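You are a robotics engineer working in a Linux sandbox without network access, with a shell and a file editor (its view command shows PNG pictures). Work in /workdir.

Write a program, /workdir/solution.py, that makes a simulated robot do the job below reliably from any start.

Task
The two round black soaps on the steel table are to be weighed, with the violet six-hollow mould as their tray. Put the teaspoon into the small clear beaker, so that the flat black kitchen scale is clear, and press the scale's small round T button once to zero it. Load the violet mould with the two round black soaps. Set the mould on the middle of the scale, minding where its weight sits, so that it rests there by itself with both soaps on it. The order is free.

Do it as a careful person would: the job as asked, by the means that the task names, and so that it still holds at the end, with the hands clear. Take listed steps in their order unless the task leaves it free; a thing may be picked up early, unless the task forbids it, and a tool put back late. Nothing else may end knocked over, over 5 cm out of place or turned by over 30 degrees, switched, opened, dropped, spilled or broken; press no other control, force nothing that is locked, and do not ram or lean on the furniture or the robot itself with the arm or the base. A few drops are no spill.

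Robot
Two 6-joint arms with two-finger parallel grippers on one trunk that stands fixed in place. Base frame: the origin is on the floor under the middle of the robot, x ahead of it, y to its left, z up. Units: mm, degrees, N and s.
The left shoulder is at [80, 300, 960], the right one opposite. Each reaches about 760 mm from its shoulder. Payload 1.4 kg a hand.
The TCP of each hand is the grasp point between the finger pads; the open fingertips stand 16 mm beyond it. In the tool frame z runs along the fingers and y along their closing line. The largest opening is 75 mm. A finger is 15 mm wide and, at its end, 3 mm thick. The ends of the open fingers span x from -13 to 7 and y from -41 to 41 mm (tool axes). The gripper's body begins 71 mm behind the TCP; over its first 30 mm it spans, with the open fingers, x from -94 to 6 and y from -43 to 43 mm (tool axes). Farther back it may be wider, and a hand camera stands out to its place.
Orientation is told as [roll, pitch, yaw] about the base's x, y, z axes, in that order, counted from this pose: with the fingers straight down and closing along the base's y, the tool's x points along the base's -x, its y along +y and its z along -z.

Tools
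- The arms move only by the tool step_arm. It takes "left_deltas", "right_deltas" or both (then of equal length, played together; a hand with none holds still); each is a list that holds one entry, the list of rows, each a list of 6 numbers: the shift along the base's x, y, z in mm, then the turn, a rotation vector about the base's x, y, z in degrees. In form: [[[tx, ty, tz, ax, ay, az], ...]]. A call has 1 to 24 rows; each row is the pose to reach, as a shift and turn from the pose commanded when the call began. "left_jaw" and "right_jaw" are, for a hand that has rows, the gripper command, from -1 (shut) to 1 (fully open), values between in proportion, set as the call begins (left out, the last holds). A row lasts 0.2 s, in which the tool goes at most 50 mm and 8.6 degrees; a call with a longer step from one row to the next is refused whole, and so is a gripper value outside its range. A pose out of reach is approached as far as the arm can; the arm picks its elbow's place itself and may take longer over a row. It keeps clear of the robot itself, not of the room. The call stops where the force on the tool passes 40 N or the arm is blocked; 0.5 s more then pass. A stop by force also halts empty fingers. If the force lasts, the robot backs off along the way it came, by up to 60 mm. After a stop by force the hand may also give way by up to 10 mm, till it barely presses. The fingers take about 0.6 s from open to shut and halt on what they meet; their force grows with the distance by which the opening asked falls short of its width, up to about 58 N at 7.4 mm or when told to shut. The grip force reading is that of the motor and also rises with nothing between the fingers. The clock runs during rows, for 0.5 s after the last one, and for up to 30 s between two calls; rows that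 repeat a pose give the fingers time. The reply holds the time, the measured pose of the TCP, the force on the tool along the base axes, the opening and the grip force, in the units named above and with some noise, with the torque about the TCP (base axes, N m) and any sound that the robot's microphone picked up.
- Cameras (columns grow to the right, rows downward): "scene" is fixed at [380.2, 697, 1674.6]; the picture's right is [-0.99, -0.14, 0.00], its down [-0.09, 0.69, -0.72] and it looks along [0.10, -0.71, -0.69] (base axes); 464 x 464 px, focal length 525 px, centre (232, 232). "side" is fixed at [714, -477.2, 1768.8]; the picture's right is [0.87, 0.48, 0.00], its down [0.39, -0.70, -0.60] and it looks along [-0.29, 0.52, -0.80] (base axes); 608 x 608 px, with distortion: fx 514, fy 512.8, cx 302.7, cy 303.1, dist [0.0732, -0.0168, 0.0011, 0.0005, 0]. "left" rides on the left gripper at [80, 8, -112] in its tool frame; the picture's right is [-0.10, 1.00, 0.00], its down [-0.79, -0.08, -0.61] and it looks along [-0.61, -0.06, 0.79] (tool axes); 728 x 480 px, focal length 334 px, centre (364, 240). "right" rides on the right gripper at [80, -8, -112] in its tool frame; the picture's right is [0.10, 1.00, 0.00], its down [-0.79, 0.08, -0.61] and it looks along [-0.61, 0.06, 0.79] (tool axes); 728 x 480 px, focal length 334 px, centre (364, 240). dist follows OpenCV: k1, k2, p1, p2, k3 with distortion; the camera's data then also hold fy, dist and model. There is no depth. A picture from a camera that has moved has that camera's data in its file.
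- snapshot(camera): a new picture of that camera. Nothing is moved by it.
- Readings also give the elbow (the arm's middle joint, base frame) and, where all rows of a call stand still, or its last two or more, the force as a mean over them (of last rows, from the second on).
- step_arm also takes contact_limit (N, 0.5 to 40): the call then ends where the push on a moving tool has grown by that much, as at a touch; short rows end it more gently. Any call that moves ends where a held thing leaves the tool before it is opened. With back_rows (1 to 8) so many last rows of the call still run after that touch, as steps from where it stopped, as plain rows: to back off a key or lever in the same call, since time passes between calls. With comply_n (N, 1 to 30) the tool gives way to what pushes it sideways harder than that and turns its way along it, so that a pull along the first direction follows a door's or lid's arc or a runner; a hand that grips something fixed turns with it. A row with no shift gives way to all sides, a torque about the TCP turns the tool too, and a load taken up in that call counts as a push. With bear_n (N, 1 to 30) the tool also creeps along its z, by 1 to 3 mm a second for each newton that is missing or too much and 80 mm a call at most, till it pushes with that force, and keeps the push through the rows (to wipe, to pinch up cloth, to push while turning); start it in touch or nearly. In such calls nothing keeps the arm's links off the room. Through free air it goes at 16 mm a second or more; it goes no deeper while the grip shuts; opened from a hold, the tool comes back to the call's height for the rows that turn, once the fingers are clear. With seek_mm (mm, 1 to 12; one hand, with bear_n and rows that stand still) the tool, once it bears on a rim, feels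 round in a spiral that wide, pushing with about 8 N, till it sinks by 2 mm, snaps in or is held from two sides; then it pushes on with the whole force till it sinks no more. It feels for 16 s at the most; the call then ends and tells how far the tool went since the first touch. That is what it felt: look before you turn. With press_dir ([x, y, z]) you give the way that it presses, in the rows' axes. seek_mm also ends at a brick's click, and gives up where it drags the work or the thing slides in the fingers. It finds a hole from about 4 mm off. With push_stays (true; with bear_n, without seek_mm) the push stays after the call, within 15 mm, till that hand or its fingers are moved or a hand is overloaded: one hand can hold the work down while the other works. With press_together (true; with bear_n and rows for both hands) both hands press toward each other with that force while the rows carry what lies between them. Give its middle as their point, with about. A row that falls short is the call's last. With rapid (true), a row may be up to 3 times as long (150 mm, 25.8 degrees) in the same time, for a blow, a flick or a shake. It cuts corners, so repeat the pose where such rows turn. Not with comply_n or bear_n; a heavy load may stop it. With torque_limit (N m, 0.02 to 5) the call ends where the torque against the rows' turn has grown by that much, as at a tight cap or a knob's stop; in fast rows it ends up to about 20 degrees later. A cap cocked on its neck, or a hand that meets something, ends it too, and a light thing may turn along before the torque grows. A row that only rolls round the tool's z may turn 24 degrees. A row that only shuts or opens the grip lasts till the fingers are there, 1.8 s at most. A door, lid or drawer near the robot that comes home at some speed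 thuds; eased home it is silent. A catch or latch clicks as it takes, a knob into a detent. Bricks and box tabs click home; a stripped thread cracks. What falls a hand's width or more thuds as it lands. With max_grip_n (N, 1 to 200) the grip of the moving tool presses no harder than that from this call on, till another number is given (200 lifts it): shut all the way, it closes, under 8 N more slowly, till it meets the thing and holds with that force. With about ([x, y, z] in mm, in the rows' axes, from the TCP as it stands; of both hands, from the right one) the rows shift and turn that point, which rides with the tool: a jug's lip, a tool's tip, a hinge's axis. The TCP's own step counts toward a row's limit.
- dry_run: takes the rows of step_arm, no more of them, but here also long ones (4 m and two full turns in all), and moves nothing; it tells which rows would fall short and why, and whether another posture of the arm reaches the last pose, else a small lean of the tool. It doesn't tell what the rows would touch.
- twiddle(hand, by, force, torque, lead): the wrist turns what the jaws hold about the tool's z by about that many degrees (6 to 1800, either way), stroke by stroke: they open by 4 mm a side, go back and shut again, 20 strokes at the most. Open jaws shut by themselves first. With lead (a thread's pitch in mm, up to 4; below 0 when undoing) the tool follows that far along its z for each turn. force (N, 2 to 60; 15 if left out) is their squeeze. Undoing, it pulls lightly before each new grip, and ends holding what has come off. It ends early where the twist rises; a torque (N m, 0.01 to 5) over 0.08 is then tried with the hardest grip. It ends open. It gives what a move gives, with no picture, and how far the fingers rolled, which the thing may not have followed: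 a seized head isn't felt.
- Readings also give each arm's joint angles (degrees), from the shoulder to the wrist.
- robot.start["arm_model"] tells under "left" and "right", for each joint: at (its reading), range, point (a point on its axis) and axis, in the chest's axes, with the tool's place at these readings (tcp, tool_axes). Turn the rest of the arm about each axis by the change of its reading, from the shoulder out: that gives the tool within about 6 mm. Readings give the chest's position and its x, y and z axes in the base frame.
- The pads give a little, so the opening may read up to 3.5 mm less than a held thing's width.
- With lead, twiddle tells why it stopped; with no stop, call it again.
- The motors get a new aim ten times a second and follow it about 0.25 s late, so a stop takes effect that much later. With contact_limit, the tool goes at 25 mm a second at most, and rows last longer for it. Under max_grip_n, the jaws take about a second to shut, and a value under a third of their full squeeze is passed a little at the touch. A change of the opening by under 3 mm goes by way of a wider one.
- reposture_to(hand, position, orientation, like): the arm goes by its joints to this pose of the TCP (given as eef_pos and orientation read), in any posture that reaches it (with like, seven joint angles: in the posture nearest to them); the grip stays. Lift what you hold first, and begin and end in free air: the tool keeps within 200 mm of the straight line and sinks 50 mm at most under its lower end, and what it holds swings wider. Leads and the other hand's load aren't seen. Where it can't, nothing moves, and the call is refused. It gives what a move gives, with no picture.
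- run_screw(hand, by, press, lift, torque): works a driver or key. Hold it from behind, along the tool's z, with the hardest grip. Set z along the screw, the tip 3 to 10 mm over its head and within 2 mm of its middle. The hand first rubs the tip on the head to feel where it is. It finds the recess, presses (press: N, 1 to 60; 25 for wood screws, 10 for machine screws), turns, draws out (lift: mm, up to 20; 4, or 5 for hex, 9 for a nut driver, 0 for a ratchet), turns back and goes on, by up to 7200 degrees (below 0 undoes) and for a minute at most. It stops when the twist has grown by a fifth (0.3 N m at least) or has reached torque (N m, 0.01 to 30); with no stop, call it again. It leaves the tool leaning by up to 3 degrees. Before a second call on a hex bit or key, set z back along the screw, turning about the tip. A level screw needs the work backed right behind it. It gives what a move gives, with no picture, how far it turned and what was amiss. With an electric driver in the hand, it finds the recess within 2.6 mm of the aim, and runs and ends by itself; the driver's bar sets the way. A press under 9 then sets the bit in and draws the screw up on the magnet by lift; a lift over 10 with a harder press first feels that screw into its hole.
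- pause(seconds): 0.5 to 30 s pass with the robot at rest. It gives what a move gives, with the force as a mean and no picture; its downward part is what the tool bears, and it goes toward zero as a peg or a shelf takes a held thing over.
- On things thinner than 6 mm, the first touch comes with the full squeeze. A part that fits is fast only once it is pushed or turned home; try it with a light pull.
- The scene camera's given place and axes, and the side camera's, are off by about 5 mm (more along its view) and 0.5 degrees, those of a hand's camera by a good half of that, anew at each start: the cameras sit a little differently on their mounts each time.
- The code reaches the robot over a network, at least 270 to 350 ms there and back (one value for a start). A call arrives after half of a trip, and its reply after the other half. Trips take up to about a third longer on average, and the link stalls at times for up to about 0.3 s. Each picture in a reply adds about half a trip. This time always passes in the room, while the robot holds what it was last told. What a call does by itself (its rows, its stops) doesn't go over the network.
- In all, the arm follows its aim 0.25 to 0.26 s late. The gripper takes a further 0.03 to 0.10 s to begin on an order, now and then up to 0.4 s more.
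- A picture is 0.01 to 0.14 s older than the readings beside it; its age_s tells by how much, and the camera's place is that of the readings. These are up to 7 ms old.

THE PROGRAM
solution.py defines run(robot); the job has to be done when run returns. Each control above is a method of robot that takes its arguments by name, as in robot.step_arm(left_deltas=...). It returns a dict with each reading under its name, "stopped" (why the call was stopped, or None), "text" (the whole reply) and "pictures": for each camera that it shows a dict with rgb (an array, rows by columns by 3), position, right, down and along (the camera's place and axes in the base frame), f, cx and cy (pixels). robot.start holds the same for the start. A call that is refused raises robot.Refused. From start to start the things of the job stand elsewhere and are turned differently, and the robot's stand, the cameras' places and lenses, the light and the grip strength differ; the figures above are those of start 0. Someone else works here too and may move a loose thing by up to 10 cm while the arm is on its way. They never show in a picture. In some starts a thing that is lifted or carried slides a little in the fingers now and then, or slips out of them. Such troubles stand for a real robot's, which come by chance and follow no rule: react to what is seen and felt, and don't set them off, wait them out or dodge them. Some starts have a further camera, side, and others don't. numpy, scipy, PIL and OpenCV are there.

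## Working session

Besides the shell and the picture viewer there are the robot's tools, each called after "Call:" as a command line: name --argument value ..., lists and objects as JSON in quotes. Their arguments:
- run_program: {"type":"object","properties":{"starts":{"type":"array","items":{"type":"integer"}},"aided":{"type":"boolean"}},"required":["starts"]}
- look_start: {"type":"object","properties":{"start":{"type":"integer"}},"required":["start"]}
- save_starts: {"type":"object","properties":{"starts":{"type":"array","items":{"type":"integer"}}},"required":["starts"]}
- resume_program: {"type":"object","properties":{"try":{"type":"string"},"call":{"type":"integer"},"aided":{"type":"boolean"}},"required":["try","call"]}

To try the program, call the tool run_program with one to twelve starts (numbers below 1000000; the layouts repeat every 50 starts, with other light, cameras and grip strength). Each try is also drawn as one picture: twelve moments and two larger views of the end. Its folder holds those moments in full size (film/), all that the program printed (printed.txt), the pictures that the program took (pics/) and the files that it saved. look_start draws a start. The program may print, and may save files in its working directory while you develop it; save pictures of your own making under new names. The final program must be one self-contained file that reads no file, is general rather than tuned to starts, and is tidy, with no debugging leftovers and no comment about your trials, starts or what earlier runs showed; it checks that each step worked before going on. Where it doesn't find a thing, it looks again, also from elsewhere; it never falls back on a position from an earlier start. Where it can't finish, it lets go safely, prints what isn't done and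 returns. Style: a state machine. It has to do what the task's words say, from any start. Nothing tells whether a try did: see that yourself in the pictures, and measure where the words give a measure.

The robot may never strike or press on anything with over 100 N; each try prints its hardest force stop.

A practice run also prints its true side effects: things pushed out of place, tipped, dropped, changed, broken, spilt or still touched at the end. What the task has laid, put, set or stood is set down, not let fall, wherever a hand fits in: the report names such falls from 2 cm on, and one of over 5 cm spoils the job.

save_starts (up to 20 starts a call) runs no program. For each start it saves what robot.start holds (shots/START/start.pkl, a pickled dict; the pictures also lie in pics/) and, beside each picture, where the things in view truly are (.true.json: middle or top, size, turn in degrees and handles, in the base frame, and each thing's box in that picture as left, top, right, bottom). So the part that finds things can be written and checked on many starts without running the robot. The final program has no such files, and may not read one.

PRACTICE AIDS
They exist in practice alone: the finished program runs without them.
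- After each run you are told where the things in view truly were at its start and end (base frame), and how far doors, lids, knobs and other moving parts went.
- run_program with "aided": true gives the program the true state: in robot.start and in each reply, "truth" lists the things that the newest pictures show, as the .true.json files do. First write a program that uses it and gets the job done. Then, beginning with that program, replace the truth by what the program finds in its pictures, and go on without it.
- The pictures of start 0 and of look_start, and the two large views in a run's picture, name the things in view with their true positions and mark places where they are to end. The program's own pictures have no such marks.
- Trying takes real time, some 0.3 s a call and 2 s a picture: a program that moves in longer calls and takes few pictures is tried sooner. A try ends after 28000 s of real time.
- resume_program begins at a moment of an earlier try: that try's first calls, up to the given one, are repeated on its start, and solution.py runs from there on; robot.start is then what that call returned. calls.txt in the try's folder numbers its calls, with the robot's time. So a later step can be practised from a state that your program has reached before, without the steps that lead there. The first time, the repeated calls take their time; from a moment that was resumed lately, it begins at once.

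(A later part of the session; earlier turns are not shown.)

```bash
cd /workdir; cat src/g_job.py
```

```text
# ---------------------------------------------------------------- moving, looking, taking and setting down

class Worker:
    """The skills that the job is made of."""

    def __init__(self, robot):
        self.world = World(robot)
        self.arms = list(self.world.arms.values())

    def other(self, arm):
        return self.arms[1 - self.arms.index(arm)]

    def balls(self, arm, width=0.0):
        balls = whole_hand(max(arm.width, width))
        return np.vstack([balls, moved_balls(arm.held.frame, body_balls(arm.held.name))]) if arm.held else balls

    def travel(self, arm, goal, opening=75):
        jaw = {} if arm.held else {"jaw": opening}
        arm.go(route(arm, goal, self.world.room(), self.balls(arm, *jaw.values()), 25 if arm.held else 38), **jaw)
        self.check_hold(arm)

    def lift_off(self, arm):
        T = arm.true_pose()
        arm.go(arm.joints_for(np.array([arm.raised(T, height) for height in (12, 24, 36, HOVER)])))

    def park(self, arm):
        """Out of the way, at the same joint readings each time."""
        if not arm.parked:
            side = np.sign(arm.chain.base[1])
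            q = arm.chain.joints(pose([290, 340 * side, TABLE + 165], hand_turn(10 * side, 12)))
            self.travel(arm, arm.true_pose(q))
            arm.parked = True

    def stand_back(self):
        for arm in self.arms:
            self.park(arm)

    def turn_to(self, arm, point, swing, distance):
        self.travel(arm, viewpoint(arm, point, self.world.room(), self.balls(arm, 75), swing, distance))

    def calibrate(self, arm):
        """Learn from a picture of the mould where this hand truly is."""
        world = self.world
        for swing in (0, 25, -25):
            self.park(self.other(arm))
            mould = world.place("mould")[:3, 3]
            self.turn_to(arm, mould + [0, 0.2 * (arm.chain.base[1] - mould[1]), 20], swing, 300)
            view = world.picture(arm.hand)
            if world.spot("mould") and world.track(view, "mould", coarse=True):
                return
        raise Setback(f"the {arm.hand} hand does not see the mould")

    def lookouts(self, name):
        """Where to look for a thing: where it was, where the fixed cameras suggest, then all over the table."""
        world, views = self.world, self.world.first.values()
        if name in world.belief.part:
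            last = world.place(name)[:3, 3]
            yield from ((last, 0), (last, -25 * np.sign(last[1])))
            self.stand_back()
            views = world.overview()
        matches = [world.candidates(view, name, *WORK_AREA)[0] for view in views]
        yield from ((T[:3, 3], 0) for _, T, _ in sorted(matches, key=lambda match: -match[0]))
        yield from ((np.array([x, y, TABLE]), 0) for y in (380, 220, 60, -100, -260, -420) for x in (480, 640))

    def look_at(self, point, swing=0):
        """A picture of this point from the nearer hand's camera, and the things that it shows in their places."""
        arm = min(self.arms, key=lambda arm: np.linalg.norm(point - arm.chain.base))
        self.park(self.other(arm))
        self.turn_to(arm, point, swing, 290)
        return self.world.look(arm.hand)

    def look_for(self, name, point, swing):
        """The picture in which a thing is found round this point, or None."""
        view, seen = self.look_at(point + SIZES[kind_of(name)][3] / 2 * Z, swing)
        return view if name in seen or self.world.search(view, name, point, (170, 170)) else None

    def find(self, name, aside=0):
        """Look till a picture shows a thing, and give it. The scale is not looked for while the mould hides it."""
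        if name == "scale" and self.world.mould_touches_scale():
            return None
        for point, swing in self.lookouts(name):
            view = self.look_for(name, point, swing + aside)
            if view:
                return view
        raise Setback(f"the {name} is not to be seen")

    def refresh(self, *names):
        """Make sure that these things are still where they were."""
        seen = self.world.check_overview()
        for name in names:
            if name not in seen:
                self.find(name)

    def confirm(self, arm, name):
        """Make sure with the hand's camera that a thing is where it was, give or take a nudge.

        From beside its rim the clear beaker hardly shows, so the fixed cameras help."""
        view, seen = self.world.look(arm.hand)
        if name == "beaker" and name not in seen:
            seen = self.world.check_overview()
        if name not in seen | self.world.faint:
            self.world.belief.loosen(name, [5, 5, 4 * (name not in SOAPS)])
            if not self.world.track(view, name, reach=24):
                raise Setback(f"the {name} is not where it was", name)

    def check_hold(self, arm):
        if arm.held:
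            name = arm.held.name
            narrowest, widest = HANDLING[kind_of(name)].widths
            if not narrowest <= arm.width <= widest:
                raise Setback(f"the {name} is not held well ({arm.width:.1f} mm)", name)

    def take(self, arm, name, grip, opening=None, hold=None):
        """Come over a thing, make sure of its place, go down and shut the fingers."""
        world, how = self.world, HANDLING[kind_of(name)]
        self.travel(arm, arm.raised(world.place(name) @ grip, HOVER), opening or how.opening)
        self.confirm(arm, name)
        if arm.margin(world.place(name) @ grip) < -1:
            raise Setback(f"the {name} lies out of reach for this grip")
        close = max(how.near, 60 - (grip @ arm.mount)[2, 3])
        arm.settle(arm.raised(world.place(name) @ grip, close), within=2.5)
        self.confirm(arm, name)
        goal = world.place(name) @ grip
        arm.settle(world.place(name) @ shifted(grip, how.near * Z))
        if name == "spoon":
            arm.move(shifted(goal, -3 * Z), 5, touching=True)
            sinking = abs(goal[2, 1]) * (arm.width - 9) / 2
            arm.move(shifted(goal, -(5 + sinking) * Z), 5, touching=True, jaw=18, max_grip_n=how.squeeze)
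        else:
            arm.move(goal, 8)
            arm.move(goal, 8, touching=True)
        miss = twist_between(arm.true_pose(), goal)
        if abs(miss[2]) > (9 if name == "spoon" else 6):
            raise Setback(f"the fingers do not get down round the {name}", name)
        arm.set_jaw(0, max_grip_n=how.squeeze)
        hold = grip if hold is None else hold
        hold = nudged(hold, np.r_[0, 0, -miss[2] * (name != "spoon"), 0, 0, 0])
        arm.held = Hold(name, inverse(hold), goal @ inverse(hold))
        world.known.discard(name)
        self.check_hold(arm)
        arm.load = (how.weight, arm.held.frame[:3, 3])

    def carry(self, arm, stops, clearance, checked=True):
        """Bring the held thing over each stop in turn, level and no higher than it has to be."""
        here, room = arm.true_pose()[:3, 3], self.world.room()
        corners = np.array([arm.held.origin, *stops]) @ inverse(arm.held.frame)
        rise = max(corners[-1, 2, 3] - here[2], 0)
        corners[0, :3, 3], corners[:, 2, 3] = here, here[2]
        way = np.vstack([poses_between(a, b, 25) for a, b in zip(corners, corners[1:])])
        for lift in rise + np.arange(1, HANDLING[kind_of(arm.held.name)].climb + 2, 4):
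            if room.gap(shifted(way, (lift + 2) * Z), self.balls(arm)).min() > 0:
                break
        for T, speed in zip(corners, [8] + [11] * len(stops)):
            arm.move(arm.raised(T, lift + clearance, 0), speed)
            if checked:
                self.check_hold(arm)

    def set_down(self, arm, goal):
        """Lower the held thing till it stands at the goal, let go and lift the hand off."""
        name, target = arm.held.name, goal @ inverse(arm.held.frame)
        arm.move(arm.raised(target, max(arm.true_pose()[2, 3] - target[2, 3], 12), 0), 8)
        arm.move(shifted(target, -1 * Z), 4, touching=True)
        arm.load = NO_LOAD
        arm.move(shifted(target, -2 * Z), 4, touching=True)
        self.let_go(arm, HANDLING[kind_of(name)].opening)
        self.world.put(name, goal)
        self.lift_off(arm)

    def put_back(self, arm):
        """Set the held thing down where it was taken. False if it has fallen out of the fingers."""
        name, frame, origin = arm.held
        strayed = length(twist_between(arm.true_pose() @ frame, origin))
        if "left the tool" in str(arm.reply["stopped"]) or arm.width < 0.3:
            self.let_go(arm, HANDLING[kind_of(name)].opening)
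            self.world.put(name, arm.true_pose() @ frame, 12.0)
            self.world.fallen.add(name)
            self.world.as_fallen.add(name)
            return False
        if strayed > 40:
            if name == "spoon":
                arm.go(route(arm, arm.raised(origin @ inverse(frame), 20), self.world.room(), self.balls(arm), 20))
            else:
                self.carry(arm, [origin], 15, checked=False)
        self.set_down(arm, origin)
        return True

    def let_go(self, arm, opening):
        arm.held, arm.load = None, NO_LOAD
        arm.set_jaw(opening)


# ---------------------------------------------------------------- the job

MOST_TRIES = 14


class Job(Worker):
    """The state machine. A state does one step, checks it and gives the next state."""

    def __init__(self, robot):
        super().__init__(robot)
        self.achieved, self.doubted, self.failed_grips = set(), set(), []
        self.tries, self.zeroing_click = Counter(), None
        self.beaker_home, self.mould_home, self.mould_spot = None, None, None

    def mould_is_set(self):
        there = apply(inverse(self.world.place("scale")), self.world.place("mould")[:3, 3])
        return self.mould_spot is not None and np.linalg.norm((there - self.mould_spot)[:2]) < 14

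    def beaker_in_the_way(self):
        return self.tries[self.make_room] < 5 and plan_beaker(self.world, self.beaker_home)

    def step_for_spoon(self):
        world = self.world
        if "spoon" in world.known:
            return self.clear_scale
        lost_at_beaker = "spoon" in world.belief.part and world.over("beaker", world.place("spoon")[:3, 3]) < 40
        return self.check_beaker if lost_at_beaker else self.seek_spoon

    def undone(self):
        """What is still to be done, in words, each with the state that does it, if any can."""
        if "survey" not in self.achieved:
            return [("the whole job: its things are not all found", self.survey)]
        steps = [("spoon in beaker" in self.achieved, "putting the spoon into the beaker: it does not show there",
                  None if "spoon off scale" in self.achieved else self.step_for_spoon()),
                 (not stray_soaps(self.world), "loading the mould with both soaps", self.load_soap),
                 (self.zeroing_click == self.world.clicks(), "zeroing the scale", self.zero_scale),
                 (self.mould_is_set(), "setting the mould on the middle of the scale", self.set_mould),
                 ("inspection" in self.achieved, "the last check", self.inspect)]
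        return [(words, state) for done, words, state in steps if not done]

    def choose(self):
        return next((state for _, state in self.undone() if state), None)

    def rise(self):
        """The hands start below the table's top: bring them up in front of it."""
        for arm in self.arms:
            arm.move(pose(arm.reading[:3, 3] * [1, 1, 0] + (TABLE + 125) * Z, hand_turn(0, 12)), 30)
        return self.survey

    def survey(self):
        """Find the things, and how far off each hand's readings are."""
        self.stand_back()
        if not self.world.spot("mould"):
            self.find("mould")
        for arm, names in zip(self.arms, (("scale", "beaker"), SOAPS)):
            self.calibrate(arm)
            for name in names:
                self.find(name)
        self.beaker_home, self.mould_home = self.world.first_place("beaker"), self.world.place("mould")
        self.achieved.add("survey")
        return self.choose()

    def seek_spoon(self):
        """Look for the spoon on the scale from three sides, and then on the table."""
        world = self.world
        world.faint.discard("spoon")
        middle, was_seen = world.place("scale")[:3, 3], "spoon" in world.belief.part
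        last = world.place("spoon")[:3, 3] if was_seen else middle
        for point, swing in ((last if world.over("scale", last) < 15 else middle, 0), (middle, -25), (middle, 25)):
            if self.look_for("spoon", point, swing):
                return self.choose()
        close, _ = self.look_at(last)
        self.stand_back()
        world.overview()
        if not world.spot_spoon(close):
            if not was_seen:
                raise Setback("the spoon is not to be seen")
            self.achieved.add("spoon off scale")
        return self.choose()

    def make_room(self):
        """Set the beaker out of the way, no farther from its first place than it has to be."""
        arm, grip, goal = plan_beaker(self.world, self.beaker_home)
        self.park(self.other(arm))
        self.take(arm, "beaker", grip)
        self.carry(arm, [goal], 10)
        self.set_down(arm, goal)
        self.find("beaker")
        return self.choose()

    def clear_scale(self):
        """Take the spoon, and either turn it on the scale for a better grip or bring it to the beaker."""
        world = self.world
        if self.beaker_in_the_way():
            return self.make_room
        plan = plan_spoon(world, self.failed_grips)
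        if not plan:
            if world.over("scale", world.place("spoon")[:3, 3]) > 70:
                self.achieved.add("spoon off scale")
            raise Setback("no hand can get the spoon into the beaker from where it lies")
        arm, grip, opening, hold, spot = plan
        self.failed_grips.append(grip)
        self.park(self.other(arm))
        self.take(arm, "spoon", grip, opening, hold)
        arm.move(arm.raised(arm.true_pose(), 25), 10)
        self.check_hold(arm)
        if arm.width < 4.3:
            world.fallen.add("spoon")
            if spot is None:
                arm.held = rolled(arm.held, world.overturned("spoon"))
        if spot is None:
            return self.insert_spoon
        self.travel(arm, shifted(spot @ hold, 25 * Z))
        world.look(arm.hand)
        self.set_down(arm, spot)
        self.failed_grips.pop()
        world.known.discard("spoon")
        return self.seek_spoon

    def insert_spoon(self):
        """Stand the held spoon in the beaker, bowl down."""
        world = self.world
        arm = next(arm for arm in self.arms if arm.held)
        above, inside = plan_insertion(world, arm)
        self.travel(arm, above)
        views = world.overview()
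        if world.spoon_has_swung(arm):
            return self.insert_spoon
        if not any(world.track(view, "beaker") for view in views):
            was = world.place("beaker")
            self.find("beaker")
            if np.linalg.norm((world.place("beaker") - was)[:2, 3]) > 8:
                return self.insert_spoon
            self.park(self.other(arm))
            above, inside = plan_insertion(world, arm)
            self.travel(arm, above)
        arm.settle(above, 10, within=2.5)
        self.check_hold(arm)
        arm.move(inside, 12)
        arm.move(inside, 12, touching=True)
        self.check_hold(arm)
        self.let_go(arm, 32)
        away = [8 * Z, 16 * Z, *np.linspace(18 * Z, 28 * Z - 55 * inside[:3, 2], 5)]
        world.put("spoon", world.place("beaker"))
        world.known.discard("spoon")
        arm.go(arm.joints_for(shifted(inside, np.array(away))))
        return self.check_beaker

    def check_beaker(self):
        """See whether the spoon is in the beaker; from two sides if it does not show or the beaker has been pushed."""
        world, was = self.world, self.world.place("beaker")
        self.stand_back()
        world.overview()
        inside = world.spoon_shows_in_beaker(self.find("beaker"))
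        if not inside or np.linalg.norm((world.place("beaker") - was)[:2, 3]) > 10:
            inside = all(world.spoon_shows_in_beaker(self.find("beaker", aside)) for aside in (-35, 35))
        if not inside:
            world.fallen.add("spoon")
            return self.seek_spoon
        self.achieved.add("spoon in beaker")
        return self.choose()

    def load_soap(self):
        """Lay one soap on the mould, so that the weight of both sits at its middle."""
        world = self.world
        self.refresh("mould", *SOAPS)
        spots = {name: soap_spot(world, name) for name in stray_soaps(world)}
        if not spots:
            return self.choose()
        name = min(spots, key=lambda name: spots[name][0] - world.place(name)[0, 3] / 100)
        world.as_fallen.discard(name)
        arm, grip, goal = plan_soap(world, name, spots[name][1])
        on_mould = inverse(world.place("mould")) @ goal
        self.park(self.other(arm))
        self.take(arm, name, grip)
        self.carry(arm, [goal], 18)
        self.confirm(arm, "mould")
        self.set_down(arm, world.place("mould") @ on_mould)
        world.belief.loosen("mould", [1.5, 1.5, 1])
        self.confirm(arm, name)
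        return self.choose()

    def zero_scale(self):
        """Press the T button of the clear scale till it clicks."""
        world = self.world
        self.refresh(*THINGS[:-1])
        if stray_soaps(world):
            return self.choose()
        if world.mould_touches_scale():
            return self.unload_scale
        arm, touch = plan_button(world)
        self.park(self.other(arm))
        self.travel(arm, arm.raised(world.place("scale") @ touch, HOVER), 40)
        self.confirm(arm, "scale")
        arm.settle(shifted(world.place("scale") @ touch, 20 * Z), within=2.5)
        self.confirm(arm, "scale")
        arm.set_jaw(0, max_grip_n=15)
        touch = world.place("scale") @ touch
        clicks = arm.clicks
        arm.settle(shifted(touch, 11 * Z))
        try:
            for depth in (11, 18):
                if arm.clicks == clicks:
                    arm.move(shifted(touch, -depth * Z), 6, touching=True)
            self.lift_off(arm)
        finally:
            if arm.clicks > clicks:
                self.zeroing_click = world.clicks()
        world.belief.loosen("scale", [2, 2, 1])
        if arm.clicks == clicks:
            raise Setback("the T button did not click", "scale")
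        return self.choose()

    def move_mould(self, arm, grip, goal):
        """Carry the mould, with the soaps on it, to a goal on the scale or beside it."""
        world = self.world
        from_scale = inverse(world.place("scale")) @ goal
        detour = way_past_button(world, arm, grip, goal)
        self.park(self.other(arm))
        self.take(arm, "mould", grip)
        self.mould_spot = None
        self.achieved.discard("inspection")
        riders = {name: inverse(arm.held.origin) @ world.place(name) for name in SOAPS}
        world.known -= set(SOAPS)
        weights = [HANDLING["mould"].weight] + [HANDLING["soap"].weight] * 2
        middle = np.average([10 * Z] + [T[:3, 3] + 12 * Z for T in riders.values()], 0, weights)
        arm.load = (sum(weights), apply(arm.held.frame, middle))
        self.carry(arm, [detour, goal], 26)
        world.check_overview()
        goal = world.place("scale") @ from_scale
        self.set_down(arm, goal)
        for name, T in riders.items():
            world.put(name, goal @ T)
        return from_scale[:3, 3]

    def unload_scale(self):
        """The T button was pressed by mishap: the mould has to come off for the scale to be zeroed anew."""
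        self.move_mould(*plan_unloading(self.world, self.mould_home))
        self.find("mould")
        return self.choose()

    def set_mould(self):
        """Set the loaded mould on the middle of the pan."""
        self.refresh(*THINGS[:-1])
        if stray_soaps(self.world):
            return self.choose()
        if self.beaker_in_the_way():
            return self.make_room
        self.mould_spot = self.move_mould(*plan_weighing(self.world))
        return self.inspect

    def inspect(self):
        """See that everything rests where it should, and draw the hands back."""
        for name in ("mould", *SOAPS, "beaker"):
            self.find(name)
        self.stand_back()
        if self.mould_is_set() and not stray_soaps(self.world):
            self.achieved.add("inspection")
        return self.choose()

    def clear_hands(self):
        """Put back what is held and draw the hands back."""
        for arm in self.arms:
            if arm.held:
                self.doubted.add(arm.held.name)
                if not self.put_back(arm):
                    self.doubted |= {"mould", "scale", *SOAPS}
            if arm.true_pose()[2, 3] < TABLE + 90:
                self.lift_off(arm)
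        self.stand_back()

    def recover(self):
        """Start afresh with empty hands, and look again at what is in doubt."""
        self.clear_hands()
        self.world.known -= self.doubted & {"spoon"}
        self.world.check_overview()
        doubted, self.doubted = self.doubted, set()
        for name in THINGS[:-1]:
            if name in doubted:
                self.find(name)
        return self.choose()

    def give_up(self):
        """Let go safely; no state follows."""
        try:
            self.clear_hands()
        except (Setback, self.world.robot.Refused):
            for arm in self.arms:
                self.let_go(arm, 75)

    def run(self):
        state = self.rise
        while state:
            self.tries[state] += 1
            try:
                state = state() if self.tries[state] <= MOST_TRIES else self.give_up()
            except (Setback, self.world.robot.Refused) as setback:
                print(f"{state.__name__}: {setback}")
                self.doubted.update(getattr(setback, "doubted", ()))
                state = self.recover
        print("\n".join("Not done: " + words for words, _ in self.undone()) or "Done.")


def run(robot):
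    Job(robot).run()
```

```bash
cd /workdir; cat runs/047_start251/printed.txt | head -60; ls runs/047_start251/pics | grep png | tail -60 | tr '\n' ' '; sed -n 170,260p runs/047_start251/calls.txt
```

```text
clear_scale: the left arm was stopped: stopped in row 4 (left hand): the held thing left the tool; the commanded pose is now the measured one
set_mould: the mould is not held well (0.1 mm)
recover: the soap 2 is not to be seen
load_soap: the soap 2 is not to be seen
load_soap: the soap 2 is not to be seen
load_soap: the soap 2 is not to be seen
load_soap: the soap 2 is not to be seen
load_soap: the soap 2 is not to be seen
load_soap: the soap 2 is not to be seen
load_soap: the soap 2 is not to be seen
load_soap: the soap 2 is not to be seen
load_soap: the soap 2 is not to be seen
load_soap: the soap 2 is not to be seen
load_soap: the soap 2 is not to be seen
load_soap: the soap 2 is not to be seen
Not done: loading the mould with both soaps
Not done: setting the mould on the middle of the scale
Not done: the last check
646_scene.png 647_side.png 649_left.png 651_left.png 653_left.png 655_left.png 657_left.png 659_left.png 661_left.png 663_left.png 666_right.png 668_right.png 670_right.png 672_right.png 674_right.png 676_right.png 679_scene.png 680_side.png 681_scene.png 682_side.png 684_right.png 686_right.png 688_scene.png 689_side.png 691_left.png 693_left.png 695_left.png 697_left.png 699_left.png 701_left.png 703_left.png 705_left.png 708_right.png 710_right.png 712_right.png 714_right.png 716_right.png 718_right.png 720_scene.png 721_side.png 722_scene.png 723_side.png 725_right.png 727_right.png 729_scene.png 730_side.png 732_left.png 734_left.png 736_left.png 738_left.png 740_left.png 742_left.png 744_left.png 746_left.png 749_right.png 751_right.png 753_right.png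 755_right.png 757_right.png 759_right.png 170 314.2 s step_arm
171 314.5 s snapshot
172 316.1 s step_arm
173 317.3 s step_arm
174 318.6 s step_arm
175 319.8 s step_arm
176 321.6 s step_arm
177 322.9 s step_arm
178 325.1 s step_arm
179 327.4 s step_arm
180 330.1 s step_arm
181 332.7 s step_arm
182 336.8 s step_arm
183 337.2 s snapshot
184 337.7 s snapshot
185 341.3 s step_arm
186 341.6 s snapshot
187 343.3 s step_arm
188 343.7 s snapshot
189 346.1 s step_arm
190 346.4 s snapshot
191 348.9 s step_arm
192 349.2 s snapshot
193 352.4 s step_arm
194 352.8 s snapshot
195 353.3 s snapshot
196 358.9 s step_arm
197 359.2 s snapshot
198 362.0 s step_arm
199 362.3 s snapshot
200 366.2 s step_arm
201 366.6 s snapshot
202 369.1 s step_arm
203 369.5 s snapshot
204 372.2 s step_arm
205 372.6 s snapshot
206 375.4 s step_arm
207 375.8 s snapshot
208 378.9 s step_arm
209 379.2 s snapshot
210 381.7 s step_arm
211 382.1 s snapshot
212 386.3 s step_arm
213 388.9 s step_arm
214 389.3 s snapshot
215 391.8 s step_arm
216 392.2 s snapshot
217 395.2 s step_arm
218 395.6 s snapshot
219 398.0 s step_arm
220 398.3 s snapshot
221 401.2 s step_arm
222 401.6 s snapshot
223 404.1 s step_arm
224 404.4 s snapshot
225 407.5 s step_arm
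226 407.9 s snapshot
227 408.4 s snapshot
228 409.0 s snapshot
229 409.5 s snapshot
230 412.5 s step_arm
231 412.8 s snapshot
232 415.2 s step_arm
233 415.5 s snapshot
234 418.7 s step_arm
235 419.0 s snapshot
236 419.5 s snapshot
237 425.3 s step_arm
238 425.7 s snapshot
239 428.4 s step_arm
240 428.7 s snapshot
241 432.6 s step_arm
242 432.9 s snapshot
243 435.4 s step_arm
244 435.8 s snapshot
245 438.6 s step_arm
246 438.9 s snapshot
247 441.8 s step_arm
248 442.1 s snapshot
249 445.1 s step_arm
250 445.5 s snapshot
251 448.2 s step_arm
252 448.6 s snapshot
253 452.9 s step_arm
254 455.7 s step_arm
255 456.0 s snapshot
256 458.7 s step_arm
257 459.1 s snapshot
258 461.9 s step_arm
259 462.3 s snapshot
260 464.9 s step_arm
```

```bash
cd /workdir; cat dev/debug.py; cat dev/lib.py; cat dev/mk.sh; cat dev/mont.py; ls runs/047_start251/pics | grep png | sed -n 48,80p | tr '\n' ' '
```

```text
# ===== development harness
import pickle, traceback, time as _time
np.set_printoptions(precision=1,suppress=True,linewidth=200)
_L=open('log.txt','w'); _S={'n':0,'t':0,'truth':{},'call':0}
def _log(*a): print(f"{_S['t']:6.1f} c{_S['call']}",*a,file=_L,flush=True)
SPY=False
def wrap(a,p=360.): return (a+p/2)%p-p/2
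_TN={'spoon':'teaspoon'}
def _truth(name,near):
    c=[t for t in _S['truth'].get(_TN.get(name,kind_of(name)),[]) if 'centre' in t]
    return min(c,key=lambda t:np.linalg.norm(np.array(t['centre'])-near)) if c else None
class _R:
    def __init__(s,r): s.r=r; s.start=r.start; s.Refused=r.Refused
    def snapshot(s,camera):
        r=s.r.snapshot(camera=camera); _S['n']+=1; _S['call']+=1; _S['truth']={}
        for t in r.get('truth',[]): _S['truth'].setdefault(t['name'].split()[-1],[]).append(t)
        return r
    def step_arm(s,**k):
        r=s.r.step_arm(**k); _S['t']=r['t']; _S['call']+=1
        x=[l for l in r['text'].split('\n') if any(w in l for w in('heard','reach','short'))]
        if x or r['stopped']: _log('   !!',r['stopped'],x)
        return r
def _wrap(cls,name,after=None,before=None):
    f=getattr(cls,name)
    def g(s,*a,**k):
        if before: before(s,*a,**k)
        r=f(s,*a,**k)
        if after: after(s,r,*a,**k)
        return r
    g.__name__=name; setattr(cls,name,g)
for _n in [n for n,f in vars(Job).items() if callable(f) and n not in('__init__','run','choose','step_for_spoon','mould_is_set','beaker_in_the_way','undone','clear_hands')]:
    _wrap(Job,_n,before=lambda s,*a,_n=_n,**k:_log('=====',_n,_S.get('why','') if _n=='recover' else ''))
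_pr=print
def print(*a,**k):
    if 'file' not in k: _S['why']=str(a[0]).split(': ',1)[-1]
    _pr(*a,**k)
_wrap(World,'spoon_shows_in_beaker',lambda w,r,v:_log('   in beaker',r,'%.3f'%np.ptp(np.percentile(v.sample(cv2.medianBlur(v.feature('light'),5),v.project(np.vstack([ring(w.place('beaker')[:3,3],q) for q in range(2,19,2)])),0),[4,96]))))
_wrap(World,'spoon_has_swung',lambda w,r,a:_log('   SWUNG' if r else '   not swung','bowl',apply(a.true_pose()@a.held.frame,[48,0,7]),[np.array(t['centre'])+48*unit(np.subtract(t['centre'],t['handles'][0])) for t in _S['truth'].get('teaspoon',[]) if 'handles' in t]))
_wrap(World,'spot_spoon',lambda w,r,v:_log('   spot_spoon',r,*([w.place('spoon')[:3,3],round(heading(w.place('spoon')[:3,0])),_truth('spoon',0)] if r else [])))
for _n in ('find','take','carry','set_down','calibrate'):
    _wrap(Worker,_n,before=lambda s,*a,_n=_n,**k:_log(' --',_n,*[x.hand if isinstance(x,Arm) else x for x in a if isinstance(x,(str,Arm))]))
def _moved(s,r,path,**k):
    T=s.true_pose(); m=twist_between(s.chain.tool(path[-1]),s.reading)
    _log(f'   {s.hand[0]} {len(path)}r',T[:3,3].round(),f'tilt {np.degrees(np.arccos(-T[2,2])):.0f} miss',m[:3],f'{np.linalg.norm(m[3:]):.1f} w {s.width} F {np.linalg.norm(s.reply[s.hand+"_force"]):.0f} mg {s.chain.margin(path).min():.0f}','T' if k.get('touching') else '',*([np.round(x,1) for x in(path[-1]-s.q,s.lag)] if abs(m[:3]).max()>9 else []))
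_wrap(Arm,'follow',_moved)
def _spy(s,r,*a,**k):
    if s.held and 'truth' in s.robot.start:
        s.robot.snapshot(camera='side'); T=s.true_pose()@s.held.frame; c=apply(T,[0,0,SIZES[kind_of(s.held.name)][3]/2]); t=_truth(s.held.name,c)
        if t: _log('      held',s.held.name,'in hand off',(np.array(t['centre'])-c)@T[:3,:3],'yaw',t.get('yaw'),round(heading(T[:3,0])),'tilt',t.get('tilt'),round(np.degrees(np.arccos(T[2,2]))),'w',s.width)
if SPY: _wrap(Arm,"step",_spy)
_wrap(Arm,'set_jaw',lambda s,r,w,**k:_log(f'   {s.hand[0]} jaw {w} -> {s.width}'))
def _pic(w,v,camera):
    v.n=_S['n']; _log(f'  pic {v.n} {camera}')
    pickle.dump(dict(camera=camera,cam=v.camera(),rgb=cv2.imencode('.jpg',v.rgb.astype(np.uint8),[1,95])[1],free=cv2.imencode('.png',v.free)[1],focal=v.focal,centre=v.centre,distortion=v.distortion,truth=_S['truth'],
        places={n:w.place(n) for n in THINGS if n in w.belief.part},known=set(w.known),arms={h:(a.true_pose(),a.width,a.held and tuple(a.held)) for h,a in w.arms.items()}),open(f'v{v.n:03d}.pkl','wb'))
_wrap(World,'picture',_pic)
def _tr(w,r,v,name,**k):
    if not hasattr(v,'last'): return
    o,c,found,seen,miss=v.last; del v.last
    if seen.sum()<12: return
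    P=w.place(name); t=_truth(name,P[:3,3]); e=''
    if t: e=f"err {P[:2,3]-t['centre'][:2]}"+(f" {wrap(heading(P[:3,0])-t['yaw'],360 if name=='spoon' else 90):.0f}" if name in('spoon','mould','scale') else '')
    _log(f"      {'ok ' if r else 'NO '}{name} {found.sum()}/{seen.sum()}={found.sum()/seen.sum():.2f} s{v.surprise:.0f} {e}")
_wrap(World,'track',_tr)
_wrap(World,'candidates',lambda w,r,v,name,*a:_log('      cand',name,[(round(float(s),2),T[:3,3].round().tolist()) for s,T,_ in r[:3]]))
_ps=plan_spoon
def plan_spoon(w,*a):
    r=_ps(w,*a)
    if not r: return r
    G=spoon_holds(False)[0]; k=np.abs(G-r[3]).sum((1,2)).argmin(); c=combinations([-5, -20, -30, -40], [0, 180], np.linspace(-20, 55, 11), np.arange(-20, 21, 10))
    _log('   PLAN along,flip,pitch,lean',[int(x[k]) for x in c],'skew',round(twist_between(r[3],r[1])[5]),'relay' if r[4] is not None else '','over' if w.overturned('spoon') else ''); return r
def run(robot):
    try: Job(_R(robot)).run()
    except Exception: _log(traceback.format_exc()); print(traceback.format_exc()[-700:])
    _log('end')
_wrap(World,'first_place',lambda w,r,n:_log('   HOME',r,w.place(n)[:2,3]))
import sys,pickle,json,glob,os,numpy as np,cv2
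np.set_printoptions(precision=1,suppress=True,linewidth=170)
def load_src(*names):
    g={}
    exec(compile(''.join(open('/workdir/src/'+n).read() for n in names),'src','exec'),g); return g
def start(n): return pickle.load(open(f'/workdir/shots/{n}/start.pkl','rb'))
def truth(n):
    d={}
    for f in sorted(glob.glob(f'/workdir/shots/{n}/pics/*.true.json')):
        for t in json.load(open(f))['things']:
            L=d.setdefault(t['name'].split()[-1],[])
            if not any(u.get('centre')==t.get('centre') for u in L): L.append(t)
    return d
ALL=[n for n in range(50) if n!=16]
def dataset(g,pattern='/workdir/runs/012_start*/data.pkl'):
    """yields (n, tag, view, true camera, truth) with cameras calibrated on the true mould"""
    from types import SimpleNamespace as NS
    G=NS(**g); HOL=[(x,y) for x in(-40.5,40.5) for y in(-79,0,79)]
    M=[G.Edges.chain(G.rounded_box([0,0,30],86,125.5,12),None,'violet',5)]+[G.Edges.chain(G.ring([x,y,30],33)[::-1],None,'violet',5) for x,y in HOL]
    for f in sorted(glob.glob(pattern)):
        n=int(f.split('start')[1].split('/')[0]); st,D=pickle.load(open(f,'rb')); T=truth(n%50)
        b=G.Belief(); arms={h:G.Arm(NS(start=st),b,h) for h in G.HANDS}; b.set('table',900,[.01]); b.set('mould',[*T['mould'][0]['centre'][:2],0,0],[.01]*4)
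        for h in G.HANDS: G.View(h,st['pictures'][h],b,arms[h]).fit_fingers()
        for cam,tag,r,rd in D:
            for h in G.HANDS: arms[h].read(rd[h])
            if cam in arms: b.fade(cam+' play',.3,G.Arm.PLAY)
            v=G.View(cam,r['pictures'][cam],b,arms.get(cam))
            if cam in arms: v.hide_fingers()
            v.fit_thing('mould',M,coarse=(tag=='first'),reach=None if cam in arms else 12,needed=.45)
            for t in r['truth']:
                k=t['name'].split()[-1]
                if k in('teaspoon','beaker'): T[k]=[t]
            yield n,cam+' '+tag,v,v.camera(),dict(T)
def crop(v,c,centre,r,size=190,lines=()):
    p=v.project(np.array([centre],float),c)[0]; k=size/2/(r*v.focal[0]/max((centre-c[:3,3])@c[:3,2],30))
    M=np.array([[k,0,size/2-p[0]*k],[0,k,size/2-p[1]*k]]); im=cv2.warpAffine(v.rgb[...,::-1].astype(np.uint8),M,(size,size),flags=cv2.INTER_CUBIC)
    for L in lines:
        for q in v.project(L,c)@M[:,:2].T+M[:,2]:
            if (0<=q).all() and (q<size).all(): im[int(q[1]),int(q[0])]=(0,0,255)
    return im
def cached(g,tags=None):
    for n,tag,d,c,T in pickle.load(open('/tmp/views.pkl','rb')):
        if tags and tag not in tags: continue
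        v=g['View'].__new__(g['View']); v.__dict__.update(d); v.rgb=v.rgb.astype(np.float32); v.features={}; v.camera=lambda x=None,c=c: c; v.arm=None
        yield n,tag,v,c,T
def saved(g,run,n):
    d=pickle.load(open(f'/workdir/runs/{run}/v{n:03d}.pkl','rb'))
    v=g['View'].__new__(g['View']); v.__dict__.update({k:d[k] for k in('focal','centre','distortion')}); v.rgb=cv2.imdecode(d['rgb'],1).astype(np.float32); v.free=cv2.imdecode(d['free'],0)
    v.features={}; v.camera=lambda x=None,c=d['cam']: c; v.arm=None
    return v,d
def world_of(g,d,views=()):
    w=g['World'].__new__(g['World']); w.belief=g['Belief'](); w.belief.set('table',900,[.01]); w.arms={}; w.known=set(); w.fallen=set(); w.faint=set()
    for n in g['THINGS']:
        if n in d['places'] and (n in d['known']): w.put(n,d['places'][n],.3)
    for v in views: v.belief=w.belief; v.errors=[]
    return w
#!/bin/bash
cd /workdir; cat src/[a-g]_*.py $@ > solution.py
[ -n "$1" ] && sed -i 's/^        if share < needed or /        self.surprise = float(twist @ inverse(spread) @ twist); self.last = (outline, nudged(camera, twist), found, seen, miss)\n&/' solution.py
python3 -m pyflakes solution.py 2>/dev/null; python3 -c "import solution"
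import sys, cv2, numpy as np
def montage(files, out, cols, size=None):
    ims=[cv2.imread(f) if isinstance(f,str) else f for f in files]
    if size: ims=[cv2.resize(i,size,interpolation=cv2.INTER_AREA) for i in ims]
    h=max(i.shape[0] for i in ims); w=max(i.shape[1] for i in ims)
    rows=(len(ims)+cols-1)//cols
    M=np.zeros((rows*h,cols*w,3),np.uint8)
    for k,i in enumerate(ims): M[k//cols*h:k//cols*h+i.shape[0],k%cols*w:k%cols*w+i.shape[1]]=i
    cv2.imwrite(out,M)
if __name__=='__main__':
    montage(sys.argv[3:],sys.argv[1],int(sys.argv[2]))
154_right.png 166_right.png 172_right.png 173_scene.png 174_side.png 177_left.png 179_left.png 185_scene.png 186_side.png 189_right.png 191_right.png 195_left.png 199_left.png 212_scene.png 213_side.png 215_right.png 217_right.png 219_right.png 221_right.png 223_scene.png 224_side.png 226_left.png 228_left.png 230_left.png 232_left.png 235_left.png 237_left.png 239_left.png 241_left.png 244_right.png 246_right.png 249_right.png 251_right.png 
```

```bash
cd /workdir; cat src/b_view.py
```

```text
# ---------------------------------------------------------------- pictures

FINGER_OUTER = np.array([[7.1, 19.6, -44.5], [7.1, 13.3, -29.5], [7.1, 6.9, -14.5], [7.1, 5.0, -4.5],
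                         [7.1, 3.3, 5.5], [7.1, 2.0, 12.5]])
FINGER_INNER = np.array([[-32.0, 0, -21.5], [-24.4, 0, -9.5], [-18.1, 0, 0.5], [-11.0, 0, 8.5], [-6.5, 0, 13.5]])
FINGER_REST = np.array([[7.1, 0, 16], [-6, 0, 16], [7.1, 0, -60], [7.1, 27, -58], [-60, 0, -40]])


def finger_points(points, width, side):
    return (points + [0, width / 2, 0]) * [1, side, 1]


class Edges:
    """Points on a thing's edges. Across each, a feature of the picture falls along the normal
    (a step) or peaks (a ridge). The real edge may lie off them by slack."""

    def __init__(self, points, tangents, normals, feature, ridge=False, weight=1.0, slack=0.0):
        self.points, self.tangents, self.normals = points, unit(tangents), normals
        self.feature, self.ridge, self.weight, self.slack = feature, ridge, weight, slack

    @classmethod
    def chain(cls, corners, normal, feature, step=4.0, **options):
        """Along a polyline; without a normal, the feature falls to the right of a level line."""
        corners = np.asarray(corners, float)
        along = np.r_[0, np.cumsum(np.linalg.norm(np.diff(corners, axis=0), axis=1))]
        count = max(int(along[-1] / step), 2)
        at = (np.arange(count) + 0.5) * along[-1] / count
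        before, points, after = (np.stack([np.interp(at + by, along, column) for column in corners.T], 1)
                                 for by in (-step / 4, 0, step / 4))
        tangents = unit(after - before)
        normals = np.cross(tangents, Z) if normal is None else np.tile(normal, (count, 1))
        return cls(points, tangents, normals, feature, **options)

    def only(self, chosen):
        return Edges(self.points[chosen], self.tangents[chosen], self.normals[chosen],
                     self.feature, self.ridge, self.weight, self.slack)


def ring(centre, radius, first=0.0, last=360.0):
    a = np.radians(np.linspace(first, last, 97))
    return np.asarray(centre, float) + radius * np.stack([np.cos(a), np.sin(a), 0 * a], 1)


def rounded_box(centre, half_x, half_y, radius):
    corners = [ring(np.add(centre, [sx * (half_x - radius), sy * (half_y - radius), 0]), radius, 90 * k, 90 * k + 90)
               for k, (sx, sy) in enumerate(((1, 1), (-1, 1), (-1, -1), (1, -1)))]
    return np.vstack(corners + [corners[0][:1]])


class View:
    """A picture with its camera, whose true pose is a function of the belief."""

    def __init__(self, name, picture, belief, arm=None):
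        self.name, self.belief, self.arm = name, belief, arm
        self.rgb = np.asarray(picture["rgb"])[..., :3].astype(np.float32)
        left, _, right = np.linalg.svd(np.array([picture[k] for k in ("right", "down", "along")], float).T)
        self.given = pose(picture["position"], left @ right)
        self.focal = np.array([picture["f"], picture.get("fy", picture["f"])], float)
        self.centre = np.array([picture["cx"], picture["cy"]], float) - 0.5
        self.distortion = picture.get("dist")
        self.features = {}
        self.free = np.ones(self.rgb.shape[:2], np.uint8)
        if arm is None:
            self.errors = [name]
            if name not in belief.part:
                belief.set(name, 0, [5, 5, 10, 0.5, 0.5, 0.5])
        else:
            if arm.mount is None:
                arm.mount = inverse(arm.reading) @ self.given
            self.q = arm.chain.joints(self.given @ inverse(arm.mount))
            self.width = arm.width
            self.errors = arm.errors + [name + " mount"]

    def on_hand(self, x=None):
        return nudged(self.arm.mount, self.belief.get(self.name + " mount", x))

    def camera(self, x=None):
        if self.arm is None:
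            return self.given @ nudged(np.eye(4), self.belief.get(self.name, x))
        return self.arm.true_pose(self.q, x) @ self.on_hand(x)

    def project(self, points, camera=None):
        camera = self.camera() if camera is None else camera
        d = (points - camera[:3, 3]) @ camera[:3, :3]
        uv = np.where(d[..., 2:] > 5, d[..., :2] / np.maximum(d[..., 2:], 5), 9.0)
        if self.distortion is not None:
            k1, k2, p1, p2, k3 = self.distortion
            u, v = uv[..., 0], uv[..., 1]
            r = np.minimum(u * u + v * v, 1.5)
            gain = 1 + r * (k1 + r * (k2 + r * k3))
            uv = np.stack([u * gain + 2 * p1 * u * v + p2 * (r + 2 * u * u),
                           v * gain + 2 * p2 * u * v + p1 * (r + 2 * v * v)], -1)
        return uv * self.focal + self.centre

    def hide(self, pixels, border=5):
        hull = cv2.convexHull(np.clip(pixels, -3000, 3000).astype(np.int32))
        cv2.fillConvexPoly(self.free, hull, 0)
        cv2.polylines(self.free, [hull], True, 0, 2 * border)

    def hide_thing(self, name, frame, border=5):
        self.hide(self.project(apply(frame, body_balls(name)[:, :3])), border)

    def hide_balls(self, balls):
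        camera = self.camera()
        depths = (balls[:, :3] - camera[:3, 3]) @ camera[:3, 2]
        for (u, v), depth, radius in zip(self.project(balls[:, :3], camera), depths, balls[:, 3]):
            if depth > 60:
                cv2.circle(self.free, (int(u), int(v)), int((radius + 6) * self.focal[0] / depth), 0, -1)

    def hide_fingers(self):
        for side in (-1, 1):
            points = finger_points(np.vstack([FINGER_OUTER, FINGER_INNER, FINGER_REST]), self.width, side)
            self.hide(self.project(points, self.on_hand()))
        rail = np.array([[x, y, -45] for x in (-92, -120) for y in (-80, 80)] + [[7, -75, -60], [7, 75, -60]])
        self.free[int(self.project(rail, self.on_hand())[:, 1].min()):] = 0

    def sees(self, pixels):
        return self.sample(self.free, pixels, 0) > 0.99

    @staticmethod
    def sample(image, pixels, outside=np.nan):
        return map_coordinates(image, [pixels[..., 1], pixels[..., 0]], np.float32, 1, cval=outside)

    def feature(self, name):
        """A number for each pixel, scaled so that a clear edge steps by about 1. 'dark' is 'light' negated."""
        if name not in self.features:
            r, g, b = cv2.split(cv2.GaussianBlur(self.rgb, (0, 0), 0.8))
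            grey, violet = (r + g + b) / 3, np.minimum(r, b)
            self.features[name] = {
                "violet": lambda: (violet - 0.7 * g) / 40,
                "light": lambda: np.log(grey + 25),
                "dark": lambda: -np.log(grey + 25),
                "black": lambda: -np.log(np.minimum(grey + 4 * np.maximum(violet - g - 6, 0), 170) + 25),
                "orange": lambda: (r - b - 0.25 * r - 12) / 25,
                "green": lambda: np.maximum(g - (r + b) / 2, -12) / 16,
            }[name]()
        return self.features[name]

    def marks(self):
        """How much each pixel stands out from what is round it, from 0 to 1."""
        spot, around = (np.log(cv2.medianBlur(self.rgb.mean(2).astype(np.uint8), size) + 25.0) for size in (5, 41))
        return np.minimum(np.abs(spot - around) * 6, 1)

    def across(self, edges, camera):
        """Where the edge points show, and the edges' normals there."""
        at = self.project(edges.points, camera)
        tangent = unit(self.project(edges.points + 0.3 * edges.tangents, camera) - at)
        normal = tangent[:, ::-1] * [1, -1]
        outward = self.project(edges.points + 0.3 * edges.normals, camera) - at
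        return at, normal * np.where((outward * normal).sum(1) < 0, -1, 1)[:, None]

    def measure(self, edges, camera, reach):
        """For each edge point: its slope over the camera's twist, the offset to the picture's edge, its strength."""
        at, normal = self.across(edges, camera)
        s = np.arange(-reach - 3, reach + 3.01, 0.5)
        pixels = at[:, None] + s[:, None] * normal[:, None]
        profile = np.where(self.sees(pixels), self.sample(self.feature(edges.feature), pixels), np.nan)
        if edges.ridge:
            response = profile[:, 6:-6] - np.maximum(profile[:, :-12], profile[:, 12:])
        else:
            response = profile[:, 4:-8] - profile[:, 8:-4]
        s = s[6:-6]
        visible = np.isfinite(response[:, len(s) // 2])
        response = np.nan_to_num(response)
        k = np.clip((np.sqrt(np.maximum(response, 0)) * np.exp(-0.4 * (s / reach) ** 2)).argmax(1), 1, len(s) - 2)
        a, b, c = (response[np.arange(len(k)), k + j] for j in (-1, 0, 1))
        offset = s[k] + 0.5 * np.clip(0.5 * (a - c) / np.minimum(a - 2 * b + c, -1e-6), -1, 1)
        ray = edges.points - camera[:3, 3]
        d = ray @ camera[:3, :3]
        depth = np.maximum(d[:, 2:], 5)
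        pull = normal * self.focal / depth
        pull = np.c_[pull, -(pull * d[:, :2] / depth).sum(1)] @ camera[:3, :3].T
        return (-np.c_[pull, np.radians(np.cross(ray, pull))], offset, np.where(visible, b, np.nan),
                edges.slack * self.focal[0] / depth[:, 0])

    def shift_to_match(self, outline, camera, reach=72):
        """Coarse search for a camera that is off by some degrees. Gives the twist to try first."""
        best, fields = (-np.inf, None), {}
        for name in {edges.feature for edges in outline}:
            smooth = cv2.GaussianBlur(self.feature(name), (0, 0), 3)
            slopes = np.stack([cv2.Sobel(smooth, cv2.CV_32F, 1, 0), cv2.Sobel(smooth, cv2.CV_32F, 0, 1)]) / 8
            slopes *= self.free / (np.hypot(*slopes) + 0.04)
            fields[name] = np.pad(slopes, ((0, 0), (reach, reach), (reach, reach)))
        for roll in (-6, -3, 0, 3, 6):
            for ahead in (-12, 0, 12):
                twist = np.r_[camera[:3, 2] * ahead, camera[:3, 2] * roll]
                score, spots = np.zeros((reach + 1, reach + 1), np.float32), []
                for edges in outline:
                    at, normal = self.across(edges, nudged(camera, twist))
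                    inside = ((at > 0) & (at < np.array(self.free.shape[::-1]) - 1)).all(1)
                    spots.append(at[inside])
                    for (u, v), n in zip(at[inside].astype(int), normal[inside] * edges.weight):
                        patch = fields[edges.feature][:, v:v + 2 * reach + 1:2, u:u + 2 * reach + 1:2]
                        score -= n[0] * patch[0] + n[1] * patch[1]
                if score.max() > best[0] and score.max() > 0:
                    shift = 2.0 * np.array(np.unravel_index(score.argmax(), score.shape))[::-1] - reach
                    was = np.vstack(spots).mean(0)
                    rays = unit(np.c_[(np.array([was + shift, was]) - self.centre) / self.focal, [1, 1]])
                    best = score.max(), twist + np.r_[0, 0, 0, camera[:3, :3] @ np.degrees(np.cross(*rays))]
        return best[1]

    def scores(self, kind, centre, reach):
        """How well a thing matches at each yaw on a level grid of places round the centre."""
        outline_for, yaws, cell, mark = kind.outline, kind.yaws, kind.cell, kind.mark
        camera = self.camera()
        eye = camera[:3, 3] - centre
        pad = int(max(np.abs(e.points[:, :2]).max() for e in outline_for(eye)) * 1.5 / cell) + 2
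        nx, ny = 2 * (np.asarray(reach) / cell).astype(int) + 1
        grid = np.stack(np.meshgrid(np.arange(nx + 2 * pad) - pad - nx // 2, np.arange(ny + 2 * pad) - pad - ny // 2,
                                    [0], indexing="ij"), -1)[:, :, 0] * cell + centre
        blur = max(0.35 * cell * self.focal[0] / np.linalg.norm(eye), 0.3)

        @lru_cache(None)
        def flat(feature, level):
            pixels = self.project(grid + level * Z, camera)
            return (self.sample(cv2.GaussianBlur(self.feature(feature), (0, 0), blur), pixels, 0),
                    cv2.erode(self.sees(pixels).astype(np.uint8), np.ones((5, 5))))

        @lru_cache(None)
        def response(feature, ridge, level, direction):
            image, seen = flat(feature, level)
            across, along = np.tensordot(spin(2, -direction)[:2, :2], np.mgrid[-5:6, -5:6], 1)

            def strip(offset):
                kernel = np.exp(-0.5 * ((across - offset) / 0.6) ** 2 - 0.5 * (along / 1.8) ** 2)
                return cv2.filter2D(image, -1, kernel / kernel.sum())

            if ridge:
                rise = np.maximum(strip(0) - np.maximum(strip(-3), strip(3)), -0.01)
            else:
                rise = (strip(-1.3) - strip(1.3)) / 5
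            return seen * rise / (np.abs(rise) + 0.03)

        total = np.zeros((len(yaws), nx, ny), np.float32)
        for score, R in zip(total, spin(2, yaws)):
            outline = outline_for(eye @ R)
            for edges in outline:
                points, directions = edges.points @ R.T, np.round(heading(edges.normals @ R.T) / 20) % 18 * 20
                cells = np.round(points[:, :2] / cell).astype(int) + pad
                for (i, j), level, direction in zip(cells, 3 * np.round(points[:, 2] / 3), directions):
                    score += edges.weight * response(edges.feature, edges.ridge, level, direction)[i:i + nx, j:j + ny]
            score /= sum(e.weight * len(e.points) for e in outline)
        if mark:
            feature, height, radius = mark
            disc = cv2.getStructuringElement(cv2.MORPH_ELLIPSE, (2 * int(radius / cell) + 1,) * 2)
            marked = np.clip(cv2.dilate(np.multiply(*flat(feature, height)), disc), 0, 1)
            total *= 0.5 + 0.5 * marked[pad:-pad, pad:-pad]
        return grid[pad:-pad, pad:-pad], total

    def fit(self, outline, relative, names, coarse=False, reach=None, needed=0.6, fewest=25):
        """Match an outline to the picture and, if enough of it is there, let the belief learn from it.

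        relative(x) is the camera's pose in the outline's frame. Tells whether it matched."""
        camera = relative(self.belief.x)
        H = self.belief.slope(relative, names)
        spread = H @ self.belief.P @ H.T + np.diag(np.square([0.25, 0.25, 0.25, 0.04, 0.04, 0.04]))
        twist = self.shift_to_match(outline, camera) if coarse else np.zeros(6)
        if twist is None:
            return False
        reach = reach or (16 if self.arm else 7)
        for width in np.geomspace(reach, 3 if self.arm else 2, 8).round():
            parts = [self.measure(edges, nudged(camera, twist), width) for edges in outline]
            J, offset, strength, slack = (np.concatenate(column) for column in zip(*parts))
            seen = np.isfinite(strength)
            trust = np.clip(np.nan_to_num(strength) / 0.1 - 0.4, 0, 1)
            trust *= np.concatenate([np.full(len(e.points), e.weight) for e in outline])
            weights = trust
            for _ in range(5):
                weights = weights / (max(width / 2, 1.2) ** 2 + (2 * slack) ** 2)
                information, pull = (J.T * weights) @ J, (J.T * weights) @ offset
                change = np.linalg.solve(information + inverse(spread), pull - inverse(spread) @ twist)
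                miss = offset - J @ change
                weights = trust / (1 + (miss / np.hypot(max(width / 3, 0.8), slack)) ** 2) ** 2
            twist = twist_between(camera, nudged(nudged(camera, twist), change))
        found = (np.abs(miss) < np.hypot(1.3, slack)) & (np.nan_to_num(strength) > 0.07)
        share = found.sum() / max(seen.sum(), 1) if found.sum() >= fewest else 0.0
        if share < needed or twist @ inverse(spread) @ twist > 60:
            return False
        self.belief.update(H, spread, twist, information)
        return True

    def fit_fingers(self):
        outline = [Edges.chain(finger_points(points, self.width, side), np.array([0, side * way, 0]), "dark", 2.0)
                   for side in (-1, 1) for points, way in ((FINGER_OUTER, 1), (FINGER_INNER, -1))]
        return self.fit(outline, self.on_hand, [self.name + " mount"], reach=25)

    def fit_thing(self, name, outline, **options):
        return self.fit(outline, lambda x: inverse(place_of(self.belief, name, x)) @ self.camera(x),
                        self.errors + [name, "table"], **options)


def place_of(belief, name, x=None):
    """A thing's frame: its origin is under its middle, on what it stands on."""
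    px, py, yaw, height, rise_x, rise_y = belief.get(name, x)
    return pose([px, py, belief.get("table", x)[0] + height], spin(1, -rise_x) @ spin(0, rise_y) @ spin(2, yaw))
```

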